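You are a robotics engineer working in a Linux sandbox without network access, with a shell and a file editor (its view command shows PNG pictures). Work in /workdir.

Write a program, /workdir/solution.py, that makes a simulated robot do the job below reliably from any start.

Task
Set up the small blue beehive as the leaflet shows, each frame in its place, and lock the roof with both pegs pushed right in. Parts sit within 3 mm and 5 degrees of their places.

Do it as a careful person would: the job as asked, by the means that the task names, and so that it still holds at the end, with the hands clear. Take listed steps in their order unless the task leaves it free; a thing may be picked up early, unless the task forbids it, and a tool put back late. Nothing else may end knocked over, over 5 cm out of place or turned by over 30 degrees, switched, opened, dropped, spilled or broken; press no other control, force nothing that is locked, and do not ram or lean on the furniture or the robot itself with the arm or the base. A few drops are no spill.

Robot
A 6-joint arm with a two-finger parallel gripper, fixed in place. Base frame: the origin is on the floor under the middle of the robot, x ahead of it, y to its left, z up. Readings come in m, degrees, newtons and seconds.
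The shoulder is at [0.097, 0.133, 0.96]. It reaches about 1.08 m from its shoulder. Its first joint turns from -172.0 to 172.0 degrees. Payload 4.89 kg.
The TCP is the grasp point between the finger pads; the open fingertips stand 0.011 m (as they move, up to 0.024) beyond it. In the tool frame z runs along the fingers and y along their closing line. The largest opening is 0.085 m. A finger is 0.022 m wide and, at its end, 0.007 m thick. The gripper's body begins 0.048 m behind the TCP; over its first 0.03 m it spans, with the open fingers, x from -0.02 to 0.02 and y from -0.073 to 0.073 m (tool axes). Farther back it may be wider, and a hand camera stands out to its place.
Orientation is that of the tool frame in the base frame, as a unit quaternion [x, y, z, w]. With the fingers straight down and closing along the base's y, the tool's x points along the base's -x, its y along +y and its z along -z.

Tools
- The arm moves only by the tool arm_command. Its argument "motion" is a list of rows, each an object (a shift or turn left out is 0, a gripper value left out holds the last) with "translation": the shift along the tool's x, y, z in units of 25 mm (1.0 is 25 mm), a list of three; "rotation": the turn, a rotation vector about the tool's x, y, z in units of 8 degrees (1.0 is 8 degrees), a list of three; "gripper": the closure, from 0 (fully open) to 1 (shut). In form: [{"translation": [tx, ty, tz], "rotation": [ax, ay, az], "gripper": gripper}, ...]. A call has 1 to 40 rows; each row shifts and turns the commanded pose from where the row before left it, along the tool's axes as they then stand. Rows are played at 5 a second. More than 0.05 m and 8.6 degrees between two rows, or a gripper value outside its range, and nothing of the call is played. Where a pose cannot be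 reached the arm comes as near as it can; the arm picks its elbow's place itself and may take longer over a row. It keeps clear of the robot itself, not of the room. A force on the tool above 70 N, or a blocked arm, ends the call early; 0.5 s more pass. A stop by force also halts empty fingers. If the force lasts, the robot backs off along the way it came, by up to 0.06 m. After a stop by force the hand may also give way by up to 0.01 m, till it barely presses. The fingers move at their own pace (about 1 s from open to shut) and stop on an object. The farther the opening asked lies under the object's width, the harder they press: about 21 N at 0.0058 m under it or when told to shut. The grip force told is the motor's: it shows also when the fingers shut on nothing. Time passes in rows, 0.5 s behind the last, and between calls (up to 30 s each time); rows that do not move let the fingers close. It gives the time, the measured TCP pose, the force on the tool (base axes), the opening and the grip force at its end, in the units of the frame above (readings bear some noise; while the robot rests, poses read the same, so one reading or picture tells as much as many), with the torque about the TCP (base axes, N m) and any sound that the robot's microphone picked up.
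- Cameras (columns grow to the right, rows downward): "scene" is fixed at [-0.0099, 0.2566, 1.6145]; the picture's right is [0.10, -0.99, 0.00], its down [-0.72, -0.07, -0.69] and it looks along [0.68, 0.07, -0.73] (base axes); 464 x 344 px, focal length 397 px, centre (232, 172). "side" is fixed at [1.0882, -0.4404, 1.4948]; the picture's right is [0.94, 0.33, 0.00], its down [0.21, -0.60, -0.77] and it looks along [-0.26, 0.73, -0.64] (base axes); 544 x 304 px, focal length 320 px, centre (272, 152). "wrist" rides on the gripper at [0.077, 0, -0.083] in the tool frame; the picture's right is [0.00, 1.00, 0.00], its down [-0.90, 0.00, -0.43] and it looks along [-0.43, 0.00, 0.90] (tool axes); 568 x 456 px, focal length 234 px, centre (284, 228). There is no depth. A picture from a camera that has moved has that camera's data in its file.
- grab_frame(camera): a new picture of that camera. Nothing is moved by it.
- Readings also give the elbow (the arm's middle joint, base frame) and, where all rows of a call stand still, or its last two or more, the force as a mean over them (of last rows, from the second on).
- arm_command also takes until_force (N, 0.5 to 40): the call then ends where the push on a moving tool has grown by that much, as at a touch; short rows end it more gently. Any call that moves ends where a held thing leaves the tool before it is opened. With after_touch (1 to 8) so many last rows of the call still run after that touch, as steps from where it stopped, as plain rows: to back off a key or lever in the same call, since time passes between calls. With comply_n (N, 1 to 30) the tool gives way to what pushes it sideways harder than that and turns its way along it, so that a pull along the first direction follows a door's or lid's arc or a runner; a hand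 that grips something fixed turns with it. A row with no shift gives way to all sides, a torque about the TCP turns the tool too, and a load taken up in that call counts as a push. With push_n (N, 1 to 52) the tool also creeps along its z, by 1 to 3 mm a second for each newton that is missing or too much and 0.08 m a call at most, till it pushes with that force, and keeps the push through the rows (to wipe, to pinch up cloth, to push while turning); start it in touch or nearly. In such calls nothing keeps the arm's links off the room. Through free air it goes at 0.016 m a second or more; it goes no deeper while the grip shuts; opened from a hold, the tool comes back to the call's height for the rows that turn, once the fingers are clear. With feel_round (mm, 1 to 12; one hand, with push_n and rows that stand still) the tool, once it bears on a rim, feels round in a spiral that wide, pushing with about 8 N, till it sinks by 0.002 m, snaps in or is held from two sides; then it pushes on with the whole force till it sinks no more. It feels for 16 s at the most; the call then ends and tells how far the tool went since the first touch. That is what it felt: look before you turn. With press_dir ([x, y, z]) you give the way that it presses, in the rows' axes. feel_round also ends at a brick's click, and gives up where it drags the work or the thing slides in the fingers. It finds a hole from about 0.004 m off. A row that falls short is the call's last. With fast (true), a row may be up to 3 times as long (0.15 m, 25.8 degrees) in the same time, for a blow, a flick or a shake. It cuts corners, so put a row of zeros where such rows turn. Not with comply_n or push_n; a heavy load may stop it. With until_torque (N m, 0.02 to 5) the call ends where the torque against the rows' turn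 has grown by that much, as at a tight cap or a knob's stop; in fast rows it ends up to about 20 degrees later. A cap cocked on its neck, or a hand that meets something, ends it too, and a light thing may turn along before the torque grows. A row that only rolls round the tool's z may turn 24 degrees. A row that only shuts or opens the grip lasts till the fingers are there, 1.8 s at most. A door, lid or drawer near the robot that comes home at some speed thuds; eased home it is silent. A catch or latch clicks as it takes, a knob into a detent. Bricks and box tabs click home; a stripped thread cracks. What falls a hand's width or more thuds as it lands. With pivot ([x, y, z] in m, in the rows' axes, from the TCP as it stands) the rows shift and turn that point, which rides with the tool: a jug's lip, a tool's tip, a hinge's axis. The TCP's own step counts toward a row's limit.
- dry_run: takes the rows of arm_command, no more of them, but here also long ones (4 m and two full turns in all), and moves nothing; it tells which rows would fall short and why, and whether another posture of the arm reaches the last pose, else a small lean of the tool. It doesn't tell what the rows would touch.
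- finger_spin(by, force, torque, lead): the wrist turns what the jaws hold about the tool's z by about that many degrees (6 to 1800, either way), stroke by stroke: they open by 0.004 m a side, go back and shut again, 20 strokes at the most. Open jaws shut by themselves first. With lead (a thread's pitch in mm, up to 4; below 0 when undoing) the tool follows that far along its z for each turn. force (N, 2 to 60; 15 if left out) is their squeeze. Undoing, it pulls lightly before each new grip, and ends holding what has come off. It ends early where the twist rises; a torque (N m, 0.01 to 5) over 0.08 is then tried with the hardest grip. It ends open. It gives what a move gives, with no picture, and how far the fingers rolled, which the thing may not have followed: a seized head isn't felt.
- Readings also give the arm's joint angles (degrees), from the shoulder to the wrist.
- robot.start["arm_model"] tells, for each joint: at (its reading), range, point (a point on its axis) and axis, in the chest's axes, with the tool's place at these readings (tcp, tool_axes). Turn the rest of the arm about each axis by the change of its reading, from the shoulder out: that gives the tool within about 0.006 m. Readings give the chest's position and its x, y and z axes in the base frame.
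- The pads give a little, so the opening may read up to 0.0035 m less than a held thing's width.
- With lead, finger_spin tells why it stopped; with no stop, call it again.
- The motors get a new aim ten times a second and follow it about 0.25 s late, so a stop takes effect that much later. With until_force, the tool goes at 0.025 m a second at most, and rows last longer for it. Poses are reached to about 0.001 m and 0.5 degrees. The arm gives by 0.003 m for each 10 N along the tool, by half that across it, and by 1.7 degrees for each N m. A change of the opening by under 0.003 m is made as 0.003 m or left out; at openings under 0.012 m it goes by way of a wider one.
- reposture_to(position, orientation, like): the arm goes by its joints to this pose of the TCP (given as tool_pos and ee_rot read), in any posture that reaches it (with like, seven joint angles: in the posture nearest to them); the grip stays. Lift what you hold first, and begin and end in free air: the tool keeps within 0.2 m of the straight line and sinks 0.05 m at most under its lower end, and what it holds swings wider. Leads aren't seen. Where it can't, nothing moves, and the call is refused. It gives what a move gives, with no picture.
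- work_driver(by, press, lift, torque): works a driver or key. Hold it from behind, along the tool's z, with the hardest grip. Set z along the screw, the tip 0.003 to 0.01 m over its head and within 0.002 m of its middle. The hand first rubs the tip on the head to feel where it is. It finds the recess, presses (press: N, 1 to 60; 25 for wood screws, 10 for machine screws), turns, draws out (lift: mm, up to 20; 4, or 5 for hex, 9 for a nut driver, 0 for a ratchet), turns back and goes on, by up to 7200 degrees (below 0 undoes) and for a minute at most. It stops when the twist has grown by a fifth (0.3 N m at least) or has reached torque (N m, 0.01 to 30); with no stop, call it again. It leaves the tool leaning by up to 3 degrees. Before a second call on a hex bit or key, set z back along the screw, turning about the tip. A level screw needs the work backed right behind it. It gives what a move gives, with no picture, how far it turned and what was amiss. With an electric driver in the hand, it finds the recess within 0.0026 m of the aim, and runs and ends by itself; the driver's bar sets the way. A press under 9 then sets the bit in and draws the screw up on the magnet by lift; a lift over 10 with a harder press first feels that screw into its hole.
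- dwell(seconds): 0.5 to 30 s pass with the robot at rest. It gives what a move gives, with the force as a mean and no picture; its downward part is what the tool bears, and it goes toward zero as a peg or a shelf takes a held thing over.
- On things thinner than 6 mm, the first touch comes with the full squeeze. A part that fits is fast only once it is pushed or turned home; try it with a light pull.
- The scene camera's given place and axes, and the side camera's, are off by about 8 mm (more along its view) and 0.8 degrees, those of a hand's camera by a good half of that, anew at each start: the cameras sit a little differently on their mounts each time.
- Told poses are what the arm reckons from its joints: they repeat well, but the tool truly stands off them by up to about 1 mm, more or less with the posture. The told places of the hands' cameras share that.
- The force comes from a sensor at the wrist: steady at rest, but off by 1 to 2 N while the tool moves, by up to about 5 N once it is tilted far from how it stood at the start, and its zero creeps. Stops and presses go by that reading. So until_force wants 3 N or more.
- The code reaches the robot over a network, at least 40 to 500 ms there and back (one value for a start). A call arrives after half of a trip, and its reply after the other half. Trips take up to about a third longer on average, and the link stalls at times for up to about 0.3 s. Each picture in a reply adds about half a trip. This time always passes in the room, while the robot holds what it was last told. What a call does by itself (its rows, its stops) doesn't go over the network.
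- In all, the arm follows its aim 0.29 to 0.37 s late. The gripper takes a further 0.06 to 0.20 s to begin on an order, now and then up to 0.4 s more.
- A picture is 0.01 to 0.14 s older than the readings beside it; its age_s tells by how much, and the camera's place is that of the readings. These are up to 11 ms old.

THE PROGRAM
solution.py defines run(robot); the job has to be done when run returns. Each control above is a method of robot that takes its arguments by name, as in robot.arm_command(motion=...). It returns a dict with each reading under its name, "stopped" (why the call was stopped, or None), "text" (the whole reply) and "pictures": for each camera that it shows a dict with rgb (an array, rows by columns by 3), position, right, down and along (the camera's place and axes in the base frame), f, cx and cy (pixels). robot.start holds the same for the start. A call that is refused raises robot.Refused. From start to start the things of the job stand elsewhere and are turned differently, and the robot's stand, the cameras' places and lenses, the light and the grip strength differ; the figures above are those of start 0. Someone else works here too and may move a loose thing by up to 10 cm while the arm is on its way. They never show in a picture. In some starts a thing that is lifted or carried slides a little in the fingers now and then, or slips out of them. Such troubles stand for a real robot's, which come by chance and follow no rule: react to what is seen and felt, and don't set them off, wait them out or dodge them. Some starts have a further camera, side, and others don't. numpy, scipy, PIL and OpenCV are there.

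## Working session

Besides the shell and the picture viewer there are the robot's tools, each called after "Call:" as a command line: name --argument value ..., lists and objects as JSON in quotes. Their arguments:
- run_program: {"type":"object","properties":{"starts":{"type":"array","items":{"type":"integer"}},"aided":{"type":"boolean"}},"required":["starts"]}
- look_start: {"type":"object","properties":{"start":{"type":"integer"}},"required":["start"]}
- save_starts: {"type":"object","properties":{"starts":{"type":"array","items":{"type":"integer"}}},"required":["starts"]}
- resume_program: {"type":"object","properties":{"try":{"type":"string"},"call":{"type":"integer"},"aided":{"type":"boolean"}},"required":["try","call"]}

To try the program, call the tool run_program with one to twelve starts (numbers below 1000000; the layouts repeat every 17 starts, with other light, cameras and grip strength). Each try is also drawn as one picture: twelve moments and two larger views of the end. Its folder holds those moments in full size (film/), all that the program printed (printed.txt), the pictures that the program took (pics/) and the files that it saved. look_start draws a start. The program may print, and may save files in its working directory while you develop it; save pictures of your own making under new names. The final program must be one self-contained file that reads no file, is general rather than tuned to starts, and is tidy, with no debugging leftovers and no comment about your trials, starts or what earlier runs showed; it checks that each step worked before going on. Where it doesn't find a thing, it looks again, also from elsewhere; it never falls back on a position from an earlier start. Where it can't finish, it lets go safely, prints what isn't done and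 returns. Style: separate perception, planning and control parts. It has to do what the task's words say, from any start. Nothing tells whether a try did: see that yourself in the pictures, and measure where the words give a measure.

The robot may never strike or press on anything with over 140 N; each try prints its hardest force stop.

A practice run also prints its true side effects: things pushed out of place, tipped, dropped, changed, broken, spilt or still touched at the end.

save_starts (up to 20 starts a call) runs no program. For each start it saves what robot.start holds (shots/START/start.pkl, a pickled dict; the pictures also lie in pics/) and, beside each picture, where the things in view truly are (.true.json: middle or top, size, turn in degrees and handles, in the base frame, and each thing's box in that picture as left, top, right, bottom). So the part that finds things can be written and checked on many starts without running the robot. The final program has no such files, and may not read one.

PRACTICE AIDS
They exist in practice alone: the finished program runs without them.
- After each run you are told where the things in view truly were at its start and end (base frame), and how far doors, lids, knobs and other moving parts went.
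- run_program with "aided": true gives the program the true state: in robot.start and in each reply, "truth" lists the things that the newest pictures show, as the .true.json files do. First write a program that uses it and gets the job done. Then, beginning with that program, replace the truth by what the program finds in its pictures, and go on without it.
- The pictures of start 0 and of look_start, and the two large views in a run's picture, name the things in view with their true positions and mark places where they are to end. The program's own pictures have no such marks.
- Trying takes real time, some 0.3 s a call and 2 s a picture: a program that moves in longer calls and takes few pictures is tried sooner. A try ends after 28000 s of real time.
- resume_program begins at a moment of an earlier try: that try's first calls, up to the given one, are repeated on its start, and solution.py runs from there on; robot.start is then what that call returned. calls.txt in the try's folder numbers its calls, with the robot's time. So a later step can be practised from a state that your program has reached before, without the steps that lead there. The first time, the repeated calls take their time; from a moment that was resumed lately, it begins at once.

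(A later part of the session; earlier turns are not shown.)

Call:
run_program --starts '[114,115,116,117,118,119,120,121,122,123,124,125]'

```text
start 114: the program ran to its end; ended at 805 s after 328 calls; force stops 0; side effects: none; picture: runs/027_start114/film.png
truly, at the start (base frame, m): red-marked honey frame middle [0.289, 0.623, 0.806], turned -45.0 degrees; pale wax frame middle [0.387, 0.525, 0.806], turned -45.0 degrees; pale wax frame middle [0.257, 0.655, 0.806], turned -45.0 degrees; red-marked honey frame middle [0.354, 0.558, 0.806], turned -45.0 degrees; frame feeder middle [0.322, 0.59, 0.806], turned -45.0 degrees; entrance gate middle [0.607, 0.065, 0.778], turned -45.0 degrees; crown board middle [0.221, 0.465, 0.766], turned -35.0 degrees; queen cage middle [0.665, -0.047, 0.779], turned -96.0 degrees; cork bung middle [0.572, 0.026, 0.763], turned 115.0 degrees; hive roof middle [0.67, 0.185, 0.811], turned -55.0 degrees; roof peg middle [0.448, 0.202, 0.76], turned 34.0 degrees; roof peg middle [0.508, 0.133, 0.76], turned -45.0 degrees; hive body middle [0.483, 0.363, 0.81], turned -45.0 degrees; hive board middle [0.456, 0.336, 0.791], turned -45.0 degrees
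truly, at the end (base frame, m): red-marked honey frame middle [0.52, 0.35, 0.819], turned -45.0 degrees; pale wax frame middle [0.47, 0.401, 0.819], turned -45.0 degrees; pale wax frame middle [0.495, 0.376, 0.819], turned -45.0 degrees; red-marked honey frame middle [0.443, 0.426, 0.819], turned -45.0 degrees; frame feeder middle [0.546, 0.324, 0.819], turned -45.0 degrees; entrance gate middle [0.444, 0.325, 0.79], turned -44.0 degrees; crown board middle [0.496, 0.375, 0.877], turned -45.0 degrees; queen cage middle [0.483, 0.389, 0.861], turned -45.0 degrees; cork bung middle [0.546, 0.324, 0.876], turned 145.0 degrees; hive roof middle [0.496, 0.376, 0.886], turned -45.0 degrees; roof peg middle [0.403, 0.36, 0.837], turned -45.0 degrees; roof peg middle [0.479, 0.284, 0.837], turned -45.0 degrees; hive body middle [0.483, 0.363, 0.81], turned -45.0 degrees; hive board middle [0.456, 0.336, 0.791], turned -45.0 degrees
the hive is set up and locked

start 115: the program ran to its end; ended at 1261 s after 520 calls; force stops 0; side effects: none; picture: runs/027_start115/film.png
truly, at the start (base frame, m): red-marked honey frame middle [0.395, 0.658, 0.806], turned -45.0 degrees; pale wax frame middle [0.493, 0.561, 0.806], turned -45.0 degrees; pale wax frame middle [0.363, 0.691, 0.806], turned -45.0 degrees; red-marked honey frame middle [0.46, 0.593, 0.806], turned -45.0 degrees; frame feeder middle [0.428, 0.626, 0.806], turned -45.0 degrees; entrance gate middle [0.713, 0.1, 0.778], turned -45.0 degrees; crown board middle [0.247, 0.55, 0.766], turned 109.0 degrees; queen cage middle [0.559, 0.148, 0.779], turned 85.0 degrees; cork bung middle [0.689, 0.068, 0.763], turned -121.0 degrees; hive roof middle [0.85, 0.26, 0.811], turned -93.0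 degrees; roof peg middle [0.52, 0.19, 0.76], turned -98.0 degrees; roof peg middle [0.627, 0.175, 0.76], turned -60.0 degrees; hive body middle [0.589, 0.398, 0.81], turned -45.0 degrees; hive board middle [0.562, 0.371, 0.791], turned -45.0 degrees
truly, at the end (base frame, m): red-marked honey frame middle [0.626, 0.385, 0.819], turned -45.0 degrees; pale wax frame middle [0.575, 0.436, 0.819], turned -45.0 degrees; pale wax frame middle [0.602, 0.41, 0.819], turned -45.0 degrees; red-marked honey frame middle [0.549, 0.461, 0.819], turned -45.0 degrees; frame feeder middle [0.652, 0.36, 0.819], turned -45.0 degrees; entrance gate middle [0.55, 0.359, 0.79], turned -45.0 degrees; crown board middle [0.602, 0.411, 0.877], turned -45.0 degrees; queen cage middle [0.589, 0.424, 0.861], turned 135.0 degrees; cork bung middle [0.652, 0.36, 0.876], turned -55.0 degrees; hive roof middle [0.603, 0.412, 0.886], turned -45.0 degrees; roof peg middle [0.51, 0.395, 0.837], turned -45.0 degrees; roof peg middle [0.586, 0.319, 0.837], turned -45.0 degrees; hive body middle [0.589, 0.399, 0.81], turned -45.0 degrees; hive board middle [0.562, 0.371, 0.791], turned -45.0 degrees
honey frame in slot 1: the honey frame slipped out
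wax frame in slot 3: the wax frame slipped out
cork in the round hole: the cork slipped out
right peg in: the peg is not where it was
the hive is set up and locked

start 116: the program ran to its end; ended at 941 s after 401 calls; force stops 0; side effects: none; picture: runs/027_start116/film.png
truly, at the start (base frame, m): red-marked honey frame middle [0.466, 0.729, 0.806], turned -45.0 degrees; pale wax frame middle [0.564, 0.631, 0.806], turned -45.0 degrees; pale wax frame middle [0.433, 0.762, 0.806], turned -45.0 degrees; red-marked honey frame middle [0.531, 0.664, 0.806], turned -45.0 degrees; frame feeder middle [0.499, 0.697, 0.806], turned -45.0 degrees; entrance gate middle [0.783, 0.171, 0.778], turned -45.0 degrees; crown board middle [0.323, 0.596, 0.766], turned -50.0 degrees; queen cage middle [0.776, 0.103, 0.779], turned 174.0 degrees; cork bung middle [0.726, 0.145, 0.763], turned 168.0 degrees; hive roof middle [0.901, 0.32, 0.811], turned -133.0 degrees; roof peg middle [0.594, 0.349, 0.76], turned -7.0 degrees; roof peg middle [0.699, 0.216, 0.76], turned -140.0 degrees
truly, at the end (base frame, m): red-marked honey frame middle [0.698, 0.455, 0.819], turned -45.0 degrees; pale wax frame middle [0.647, 0.506, 0.819], turned -45.0 degrees; pale wax frame middle [0.672, 0.48, 0.819], turned -45.0 degrees; red-marked honey frame middle [0.621, 0.532, 0.819], turned -45.0 degrees; frame feeder middle [0.722, 0.429, 0.819], turned -45.0 degrees; entrance gate middle [0.621, 0.43, 0.79], turned -45.0 degrees; crown board middle [0.672, 0.48, 0.877], turned -45.0 degrees; queen cage middle [0.661, 0.493, 0.861], turned 135.0 degrees; cork bung middle [0.724, 0.429, 0.876], turned -147.0 degrees; hive roof middle [0.674, 0.481, 0.886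], turned -45.0 degrees; roof peg middle [0.581, 0.465, 0.836], turned -43.0 degrees; roof peg middle [0.657, 0.389, 0.837], turned -45.0 degrees; hive body middle [0.66, 0.469, 0.81], turned -45.0 degrees; hive board middle [0.633, 0.442, 0.791], turned -45.0 degrees
gate in its guides: the gate slipped out
wax frame in slot 3: the wax frame slipped out
the hive is set up and locked

start 117: the program ran to its end; ended at 862 s after 356 calls; force stops 0; side effects: none; picture: runs/027_start117/film.png
truly, at the start (base frame, m): red-marked honey frame middle [0.431, 0.623, 0.806], turned -45.0 degrees; pale wax frame middle [0.528, 0.525, 0.806], turned -45.0 degrees; pale wax frame middle [0.398, 0.656, 0.806], turned -45.0 degrees; red-marked honey frame middle [0.496, 0.558, 0.806], turned -45.0 degrees; frame feeder middle [0.463, 0.591, 0.806], turned -45.0 degrees; entrance gate middle [0.748, 0.065, 0.778], turned -45.0 degrees; crown board middle [0.343, 0.463, 0.766], turned -45.0 degrees; queen cage middle [0.822, 0.071, 0.779], turned 74.0 degrees; cork bung middle [0.645, 0.075, 0.763], turned -30.0 degrees; hive roof middle [0.923, 0.215, 0.811], turned -162.0 degrees; roof peg middle [0.58, 0.191, 0.76], turned 82.0 degrees; roof peg middle [0.693, 0.161, 0.76], turned -15.0 degrees; hive body middle [0.625, 0.363, 0.81], turned -45.0 degrees; hive board middle [0.597, 0.336, 0.791], turned -45.0 degrees
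truly, at the end (base frame, m): red-marked honey frame middle [0.662, 0.35, 0.819], turned -45.0 degrees; pale wax frame middle [0.611, 0.4, 0.819], turned -45.0 degrees; pale wax frame middle [0.636, 0.375, 0.819], turned -45.0 degrees; red-marked honey frame middle [0.585, 0.425, 0.819], turned -45.0 degrees; frame feeder middle [0.688, 0.325, 0.819], turned -45.0 degrees; entrance gate middle [0.585, 0.324, 0.79], turned -45.0 degrees; crown board middle [0.637, 0.375, 0.877], turned -45.0 degrees; queen cage middle [0.624, 0.387, 0.861], turned 135.0 degrees; cork bung middle [0.688, 0.325, 0.876], turned 14.0 degrees; hive roof middle [0.638, 0.376, 0.886], turned -45.0 degrees; roof peg middle [0.545, 0.359, 0.837], turned -45.0 degrees; roof peg middle [0.621, 0.284, 0.837], turned -45.0 degrees; hive body middle [0.625, 0.363, 0.81], turned -45.0 degrees; hive board middle [0.597, 0.336, 0.791], turned -45.0 degrees
left peg in: the peg slipped out
the hive is set up and locked

start 118: the program ran to its end; ended at 683 s after 328 calls; force stops 0; side effects: none; picture: runs/027_start118/film.png
truly, at the start (base frame, m): red-marked honey frame middle [0.537, 0.588, 0.806], turned -45.0 degrees; pale wax frame middle [0.634, 0.49, 0.806], turned -45.0 degrees; pale wax frame middle [0.504, 0.62, 0.806], turned -45.0 degrees; red-marked honey frame middle [0.602, 0.523, 0.806], turned -45.0 degrees; frame feeder middle [0.569, 0.555, 0.806], turned -45.0 degrees; entrance gate middle [0.854, 0.03, 0.778], turned -45.0 degrees; crown board middle [0.449, 0.428, 0.766], turned -45.0 degrees; queen cage middle [0.888, -0.103, 0.779], turned -73.0 degrees; cork bung middle [0.779, 0.027, 0.763], turned -102.0 degrees; hive roof middle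 [0.989, 0.147, 0.811], turned 86.0 degrees; roof peg middle [0.67, 0.19, 0.76], turned 161.0 degrees; roof peg middle [0.73, 0.064, 0.76], turned -36.0 degrees; hive board middle [0.704, 0.301, 0.791], turned -45.0 degrees; hive body middle [0.731, 0.328, 0.81], turned -45.0 degrees
truly, at the end (base frame, m): red-marked honey frame middle [0.768, 0.315, 0.819], turned -45.0 degrees; pale wax frame middle [0.717, 0.365, 0.819], turned -44.0 degrees; pale wax frame middle [0.743, 0.34, 0.819], turned -45.0 degrees; red-marked honey frame middle [0.691, 0.39, 0.819], turned -45.0 degrees; frame feeder middle [0.793, 0.288, 0.819], turned -44.0 degrees; entrance gate middle [0.692, 0.288, 0.79], turned -45.0 degrees; crown board middle [0.743, 0.34, 0.877], turned -45.0 degrees; queen cage middle [0.731, 0.353, 0.861], turned -45.0 degrees; cork bung middle [0.795, 0.289, 0.876], turned -52.0 degrees; hive roof middle [0.743, 0.342, 0.886], turned -45.0 degrees; roof peg middle [0.651, 0.324, 0.837], turned -45.0 degrees; roof peg middle [0.727, 0.248, 0.837], turned -45.0 degrees; hive body middle [0.731, 0.328, 0.81], turned -45.0 degrees; hive board middle [0.704, 0.301, 0.791], turned -45.0 degrees
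the hive is set up and locked

start 119: the program ran to its end; ended at 774 s after 348 calls; force stops 0; side effects: none; picture: runs/027_start119/film.png
truly, at the start (base frame, m): red-marked honey frame middle [0.501, 0.623, 0.806], turned -45.0 degrees; pale wax frame middle [0.599, 0.525, 0.806], turned -45.0 degrees; pale wax frame middle [0.469, 0.656, 0.806], turned -45.0 degrees; red-marked honey frame middle [0.566, 0.558, 0.806], turned -45.0 degrees; frame feeder middle [0.534, 0.591, 0.806], turned -45.0 degrees; entrance gate middle [0.819, 0.065, 0.778], turned -45.0 degrees; crown board middle [0.414, 0.463, 0.766], turned -45.0 degrees; queen cage middle [1.015, 0.016, 0.747], turned 150.0 degrees; cork bung middle [0.79, 0.028, 0.763], turned 105.0 degrees; hive roof middle [0.914, 0.248, 0.811], turned 51.0 degrees; roof peg middle [0.62, 0.25, 0.76], turned -121.0 degrees; roof peg middle [0.651, 0.18, 0.76], turned 79.0 degrees; hive body middle [0.695, 0.363, 0.81], turned -45.0 degrees; hive board middle [0.668, 0.336, 0.791], turned -45.0 degrees
truly, at the end (base frame, m): red-marked honey frame middle [0.734, 0.349, 0.819], turned -45.0 degrees; pale wax frame middle [0.682, 0.4, 0.819], turned -45.0 degrees; pale wax frame middle [0.708, 0.374, 0.819], turned -45.0 degrees; red-marked honey frame middle [0.657, 0.425, 0.819], turned -45.0 degrees; frame feeder middle [0.759, 0.324, 0.819], turned -45.0 degrees; entrance gate middle [0.657, 0.324, 0.79], turned -44.0 degrees; crown board middle [0.708, 0.376, 0.877], turned -45.0 degrees; queen cage middle [0.696, 0.389, 0.861], turned 135.0 degrees; cork bung middle [0.76, 0.324, 0.876], turned 124.0 degrees; hive roof middle [0.709, 0.377, 0.886], turned -45.0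 degrees; roof peg middle [0.617, 0.36, 0.837], turned -45.0 degrees; roof peg middle [0.693, 0.284, 0.837], turned -45.0 degrees; hive body middle [0.696, 0.364, 0.81], turned -45.0 degrees; hive board middle [0.668, 0.336, 0.791], turned -45.0 degrees
queen cage in the slot: the queen cage is not quite where it was
the hive is set up and locked

start 120: the program ran to its end; ended at 834 s after 352 calls; force stops 0; side effects: none; picture: runs/027_start120/film.png
truly, at the start (base frame, m): red-marked honey frame middle [0.466, 0.729, 0.806], turned -45.0 degrees; pale wax frame middle [0.563, 0.632, 0.806], turned -45.0 degrees; pale wax frame middle [0.433, 0.762, 0.806], turned -45.0 degrees; red-marked honey frame middle [0.531, 0.664, 0.806], turned -45.0 degrees; frame feeder middle [0.498, 0.697, 0.806], turned -45.0 degrees; entrance gate middle [0.783, 0.171, 0.778], turned -45.0 degrees; crown board middle [0.303, 0.634, 0.766], turned -22.0 degrees; queen cage middle [0.899, 0.033, 0.747], turned 137.0 degrees; cork bung middle [0.74, 0.149, 0.763], turned -44.0 degrees; hive roof middle [0.923, 0.272, 0.811], turned 132.0 degrees; roof peg middle [0.628, 0.305, 0.76], turned 86.0 degrees; roof peg middle [0.745, 0.286, 0.76], turned 48.0 degrees; hive body middle [0.66, 0.469, 0.81], turned -45.0 degrees; hive board middle [0.633, 0.442, 0.791], turned -45.0 degrees
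truly, at the end (base frame, m): red-marked honey frame middle [0.698, 0.455, 0.819], turned -45.0 degrees; pale wax frame middle [0.646, 0.507, 0.819], turned -45.0 degrees; pale wax frame middle [0.671, 0.481, 0.819], turned -45.0 degrees; red-marked honey frame middle [0.621, 0.532, 0.819], turned -45.0 degrees; frame feeder middle [0.723, 0.43, 0.819], turned -45.0 degrees; entrance gate middle [0.621, 0.43, 0.79], turned -45.0 degrees; crown board middle [0.672, 0.481, 0.877], turned -45.0 degrees; queen cage middle [0.659, 0.494, 0.861], turned 135.0 degrees; cork bung middle [0.724, 0.43, 0.876], turned -30.0 degrees; hive roof middle [0.674, 0.481, 0.886], turned -45.0 degrees; roof peg middle [0.581, 0.465, 0.837], turned -45.0 degrees; roof peg middle [0.657, 0.389, 0.837], turned -45.0 degrees; hive body middle [0.66, 0.469, 0.81], turned -45.0 degrees; hive board middle [0.633, 0.442, 0.791], turned -45.0 degrees
the hive is set up and locked

start 121: the program ran to its end; ended at 705 s after 238 calls; force stops 0; side effects: none; picture: runs/027_start121/film.png
truly, at the start (base frame, m): red-marked honey frame middle [0.501, 0.623, 0.806], turned -45.0 degrees; pale wax frame middle [0.599, 0.525, 0.806], turned -45.0 degrees; pale wax frame middle [0.469, 0.655, 0.806], turned -45.0 degrees; red-marked honey frame middle [0.566, 0.558, 0.806], turned -45.0 degrees; frame feeder middle [0.534, 0.59, 0.806], turned -45.0 degrees; entrance gate middle [0.819, 0.065, 0.778], turned -45.0 degrees; crown board middle [0.328, 0.506, 0.766], turned -44.0 degrees; queen cage middle [0.909, 0.039, 0.779], turned -35.0 degrees; cork bung middle [0.774, 0.107, 0.763], turned 136.0 degrees; hive roof middle [0.911, 0.254, 0.811], turned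 -143.0 degrees; roof peg middle [0.628, 0.173, 0.76], turned 93.0 degrees; roof peg middle [0.739, 0.143, 0.76], turned 3.0 degrees
truly, at the end (base frame, m): red-marked honey frame middle [0.733, 0.349, 0.819], turned -45.0 degrees; pale wax frame middle [0.604, 0.525, 0.762], turned -44.0 degrees; pale wax frame middle [0.681, 0.401, 0.819], turned -45.0 degrees; red-marked honey frame middle [0.656, 0.426, 0.819], turned -45.0 degrees; frame feeder middle [0.534, 0.59, 0.806], turned -45.0 degrees; entrance gate middle [0.657, 0.324, 0.79], turned -45.0 degrees; crown board middle [0.328, 0.506, 0.766], turned -44.0 degrees; queen cage middle [0.909, 0.039, 0.779], turned -35.0 degrees; cork bung middle [0.774, 0.107, 0.763], turned 136.0 degrees; hive roof middle [0.911, 0.254, 0.811], turned -143.0 degrees; roof peg middle [0.628, 0.173, 0.76], turned 93.0 degrees; roof peg middle [0.739, 0.143, 0.76], turned 3.0 degrees; hive body middle [0.695, 0.363, 0.81], turned -45.0 degrees; hive board middle [0.668, 0.336, 0.791], turned -45.0 degrees
wax frame in slot 2: the wax frame slipped out
wax frame in slot 2: the hand cannot get at the wax frame
wax frame in slot 3: the hand cannot get at the wax frame
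wax frame in slot 3: the hand cannot get at the wax frame
wax frame in slot 3: the hand cannot get at the wax frame
wax frame in slot 3: the hand cannot get at the wax frame
wax frame in slot 3: the hand cannot get at the wax frame
wax frame in slot 3: the hand cannot get at the wax frame
wax frame in slot 3: the hand cannot get at the wax frame
wax frame in slot 3: the hand cannot get at the wax frame
gave up (too many tries at: wax frame in slot 3); not done: wax frame in slot 3, feeder in slot 5, crown board on the hive, cork in the round hole, queen cage in the slot, roof on the hive, left peg in, right peg in, pegs pushed right in

start 122: the program ran to its end; ended at 648 s after 294 calls; force stops 0; side effects: none; picture: runs/027_start122/film.png
truly, at the start (base frame, m): red-marked honey frame middle [0.36, 0.552, 0.806], turned -45.0 degrees; pale wax frame middle [0.457, 0.455, 0.806], turned -45.0 degrees; pale wax frame middle [0.327, 0.585, 0.806], turned -45.0 degrees; red-marked honey frame middle [0.425, 0.487, 0.806], turned -45.0 degrees; frame feeder middle [0.392, 0.52, 0.806], turned -45.0 degrees; entrance gate middle [0.677, -0.006, 0.778], turned -45.0 degrees; crown board middle [0.272, 0.392, 0.766], turned -45.0 degrees; queen cage middle [0.692, -0.125, 0.779], turned -104.0 degrees; cork bung middle [0.584, 0.01, 0.763], turned 77.0 degrees; hive roof middle [0.842, 0.156, 0.811], turned 88.0 degrees; roof peg middle [0.535, 0.142, 0.76], turned 29.0 degrees; roof peg middle [0.579, 0.063, 0.76], turned -45.0 degrees
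truly, at the end (base frame, m): red-marked honey frame middle [0.591, 0.279, 0.819], turned -45.0 degrees; pale wax frame middle [0.54, 0.329, 0.819], turned -45.0 degrees; pale wax frame middle [0.565, 0.305, 0.819], turned -45.0 degrees; red-marked honey frame middle [0.514, 0.355, 0.819], turned -45.0 degrees; frame feeder middle [0.616, 0.254, 0.819], turned -45.0 degrees; entrance gate middle [0.515, 0.254, 0.79], turned -45.0 degrees; crown board middle [0.566, 0.304, 0.877], turned -45.0 degrees; queen cage middle [0.554, 0.318, 0.861], turned -45.0 degrees; cork bung middle [0.618, 0.254, 0.876], turned 131.0 degrees; hive roof middle [0.567, 0.306, 0.886], turned -45.0 degrees; roof peg middle [0.474, 0.289, 0.836], turned -46.0 degrees; roof peg middle [0.551, 0.213, 0.837], turned -45.0 degrees; hive body middle [0.554, 0.292, 0.81], turned -45.0 degrees; hive board middle [0.527, 0.265, 0.791], turned -45.0 degrees
the hive is set up and locked

start 123: the program ran to its end; ended at 705 s after 275 calls; force stops 0; side effects: none; picture: runs/027_start123/film.png
truly, at the start (base frame, m): red-marked honey frame middle [0.537, 0.658, 0.806], turned -45.0 degrees; pale wax frame middle [0.634, 0.561, 0.806], turned -45.0 degrees; pale wax frame middle [0.504, 0.691, 0.806], turned -45.0 degrees; red-marked honey frame middle [0.602, 0.593, 0.806], turned -45.0 degrees; frame feeder middle [0.569, 0.626, 0.806], turned -45.0 degrees; entrance gate middle [0.854, 0.1, 0.778], turned -45.0 degrees; crown board middle [0.449, 0.499, 0.766], turned -45.0 degrees; queen cage middle [0.957, 0.038, 0.779], turned -25.0 degrees; cork bung middle [0.851, 0.153, 0.763], turned 138.0 degrees; hive roof middle [0.957, 0.275, 0.811], turned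 52.0 degrees; roof peg middle [0.611, 0.222, 0.76], turned 126.0 degrees; roof peg middle [0.691, 0.206, 0.76], turned 57.0 degrees
truly, at the end (base frame, m): red-marked honey frame middle [0.769, 0.384, 0.819], turned -45.0 degrees; pale wax frame middle [0.716, 0.435, 0.819], turned -45.0 degrees; pale wax frame middle [0.743, 0.41, 0.819], turned -45.0 degrees; red-marked honey frame middle [0.691, 0.46, 0.819], turned -45.0 degrees; frame feeder middle [0.733, 0.433, 0.876], turned -123.0 degrees; entrance gate middle [0.692, 0.359, 0.79], turned -47.0 degrees; crown board middle [0.449, 0.499, 0.766], turned -45.0 degrees; queen cage middle [0.957, 0.038, 0.779], turned -25.0 degrees; cork bung middle [0.851, 0.153, 0.763], turned 138.0 degrees; hive roof middle [0.957, 0.275, 0.811], turned 52.0 degrees; roof peg middle [0.611, 0.222, 0.76], turned 126.0 degrees; roof peg middle [0.691, 0.206, 0.76], turned 57.0 degrees; hive body middle [0.731, 0.399, 0.81], turned -45.0 degrees; hive board middle [0.704, 0.371, 0.791], turned -45.0 degrees
wax frame in slot 3: the wax frame slipped out
feeder in slot 5: the feeder slipped out
feeder in slot 5: the hand cannot get at the feeder
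feeder in slot 5: the hand cannot get at the feeder
feeder in slot 5: the hand cannot get at the feeder
feeder in slot 5: the hand cannot get at the feeder
feeder in slot 5: the hand cannot get at the feeder
feeder in slot 5: the hand cannot get at the feeder
feeder in slot 5: the hand cannot get at the feeder
gave up (too many tries at: feeder in slot 5); not done: feeder in slot 5, crown board on the hive, cork in the round hole, queen cage in the slot, roof on the hive, left peg in, right peg in, pegs pushed right in

start 124: the program ran to its end; ended at 667 s after 322 calls; force stops 0; side effects: none; picture: runs/027_start124/film.png
truly, at the start (base frame, m): red-marked honey frame middle [0.501, 0.623, 0.806], turned -45.0 degrees; pale wax frame middle [0.599, 0.525, 0.806], turned -45.0 degrees; pale wax frame middle [0.469, 0.656, 0.806], turned -45.0 degrees; red-marked honey frame middle [0.566, 0.558, 0.806], turned -45.0 degrees; frame feeder middle [0.534, 0.591, 0.806], turned -45.0 degrees; entrance gate middle [0.819, 0.065, 0.778], turned -45.0 degrees; crown board middle [0.416, 0.433, 0.766], turned 134.0 degrees; queen cage middle [0.796, -0.022, 0.779], turned -109.0 degrees; cork bung middle [0.856, 0.109, 0.763], turned -146.0 degrees; hive roof middle [0.942, 0.25, 0.811], turned -51.0 degrees; roof peg middle [0.681, 0.221, 0.76], turned -140.0 degrees; roof peg middle [0.764, 0.145, 0.76], turned -129.0 degrees; hive body middle [0.695, 0.363, 0.81], turned -45.0 degrees
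truly, at the end (base frame, m): red-marked honey frame middle [0.732, 0.349, 0.819], turned -45.0 degrees; pale wax frame middle [0.681, 0.401, 0.819], turned -45.0 degrees; pale wax frame middle [0.707, 0.375, 0.819], turned -45.0 degrees; red-marked honey frame middle [0.655, 0.426, 0.819], turned -45.0 degrees; frame feeder middle [0.758, 0.324, 0.819], turned -45.0 degrees; entrance gate middle [0.656, 0.325, 0.79], turned -45.0 degrees; crown board middle [0.708, 0.376, 0.877], turned -45.0 degrees; queen cage middle [0.695, 0.389, 0.861], turned -45.0 degrees; cork bung middle [0.758, 0.325, 0.876], turned -100.0 degrees; hive roof middle [0.709, 0.376, 0.886], turned -45.0 degrees; roof peg middle [0.615, 0.36, 0.837], turned -45.0 degrees; roof peg middle [0.691, 0.284, 0.837], turned -45.0 degrees; hive body middle [0.695, 0.363, 0.81], turned -45.0 degrees; hive board middle [0.668, 0.336, 0.791], turned -45.0 degrees
the hive is set up and locked

start 125: the program ran to its end; ended at 869 s after 399 calls; force stops 0; side effects: none; picture: runs/027_start125/film.png
truly, at the start (base frame, m): red-marked honey frame middle [0.431, 0.552, 0.806], turned -45.0 degrees; pale wax frame middle [0.528, 0.455, 0.806], turned -45.0 degrees; pale wax frame middle [0.398, 0.585, 0.806], turned -45.0 degrees; red-marked honey frame middle [0.496, 0.487, 0.806], turned -45.0 degrees; frame feeder middle [0.463, 0.52, 0.806], turned -45.0 degrees; entrance gate middle [0.748, -0.006, 0.778], turned -45.0 degrees; crown board middle [0.301, 0.385, 0.766], turned 135.0 degrees; queen cage middle [0.851, -0.053, 0.779], turned 77.0 degrees; cork bung middle [0.686, -0.045, 0.763], turned 93.0 degrees; hive roof middle [0.906, 0.135, 0.811], turned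 -168.0 degrees; roof peg middle [0.566, 0.08, 0.76], turned 94.0 degrees; roof peg middle [0.617, 0.029, 0.76], turned -122.0 degrees; hive body middle [0.625, 0.293, 0.81], turned -45.0 degrees; hive board middle [0.597, 0.265, 0.791], turned -45.0 degrees
truly, at the end (base frame, m): red-marked honey frame middle [0.666, 0.281, 0.819], turned -44.0 degrees; pale wax frame middle [0.613, 0.332, 0.819], turned -44.0 degrees; pale wax frame middle [0.64, 0.307, 0.819], turned -44.0 degrees; red-marked honey frame middle [0.589, 0.357, 0.819], turned -44.0 degrees; frame feeder middle [0.692, 0.256, 0.819], turned -44.0 degrees; entrance gate middle [0.59, 0.256, 0.79], turned -43.0 degrees; crown board middle [0.64, 0.307, 0.877], turned -44.0 degrees; queen cage middle [0.628, 0.32, 0.861], turned 136.0 degrees; cork bung middle [0.692, 0.258, 0.876], turned 158.0 degrees; hive roof middle [0.64, 0.309, 0.886], turned -44.0 degrees; roof peg middle [0.548, 0.29, 0.837], turned -44.0 degrees; roof peg middle [0.626, 0.215, 0.837], turned -44.0 degrees; hive body middle [0.628, 0.295, 0.81], turned -44.0 degrees; hive board middle [0.597, 0.265, 0.791], turned -45.0 degrees
gate in its guides: the gate slipped out
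honey frame in slot 1: the honey frame slipped out
the hive is set up and locked
```

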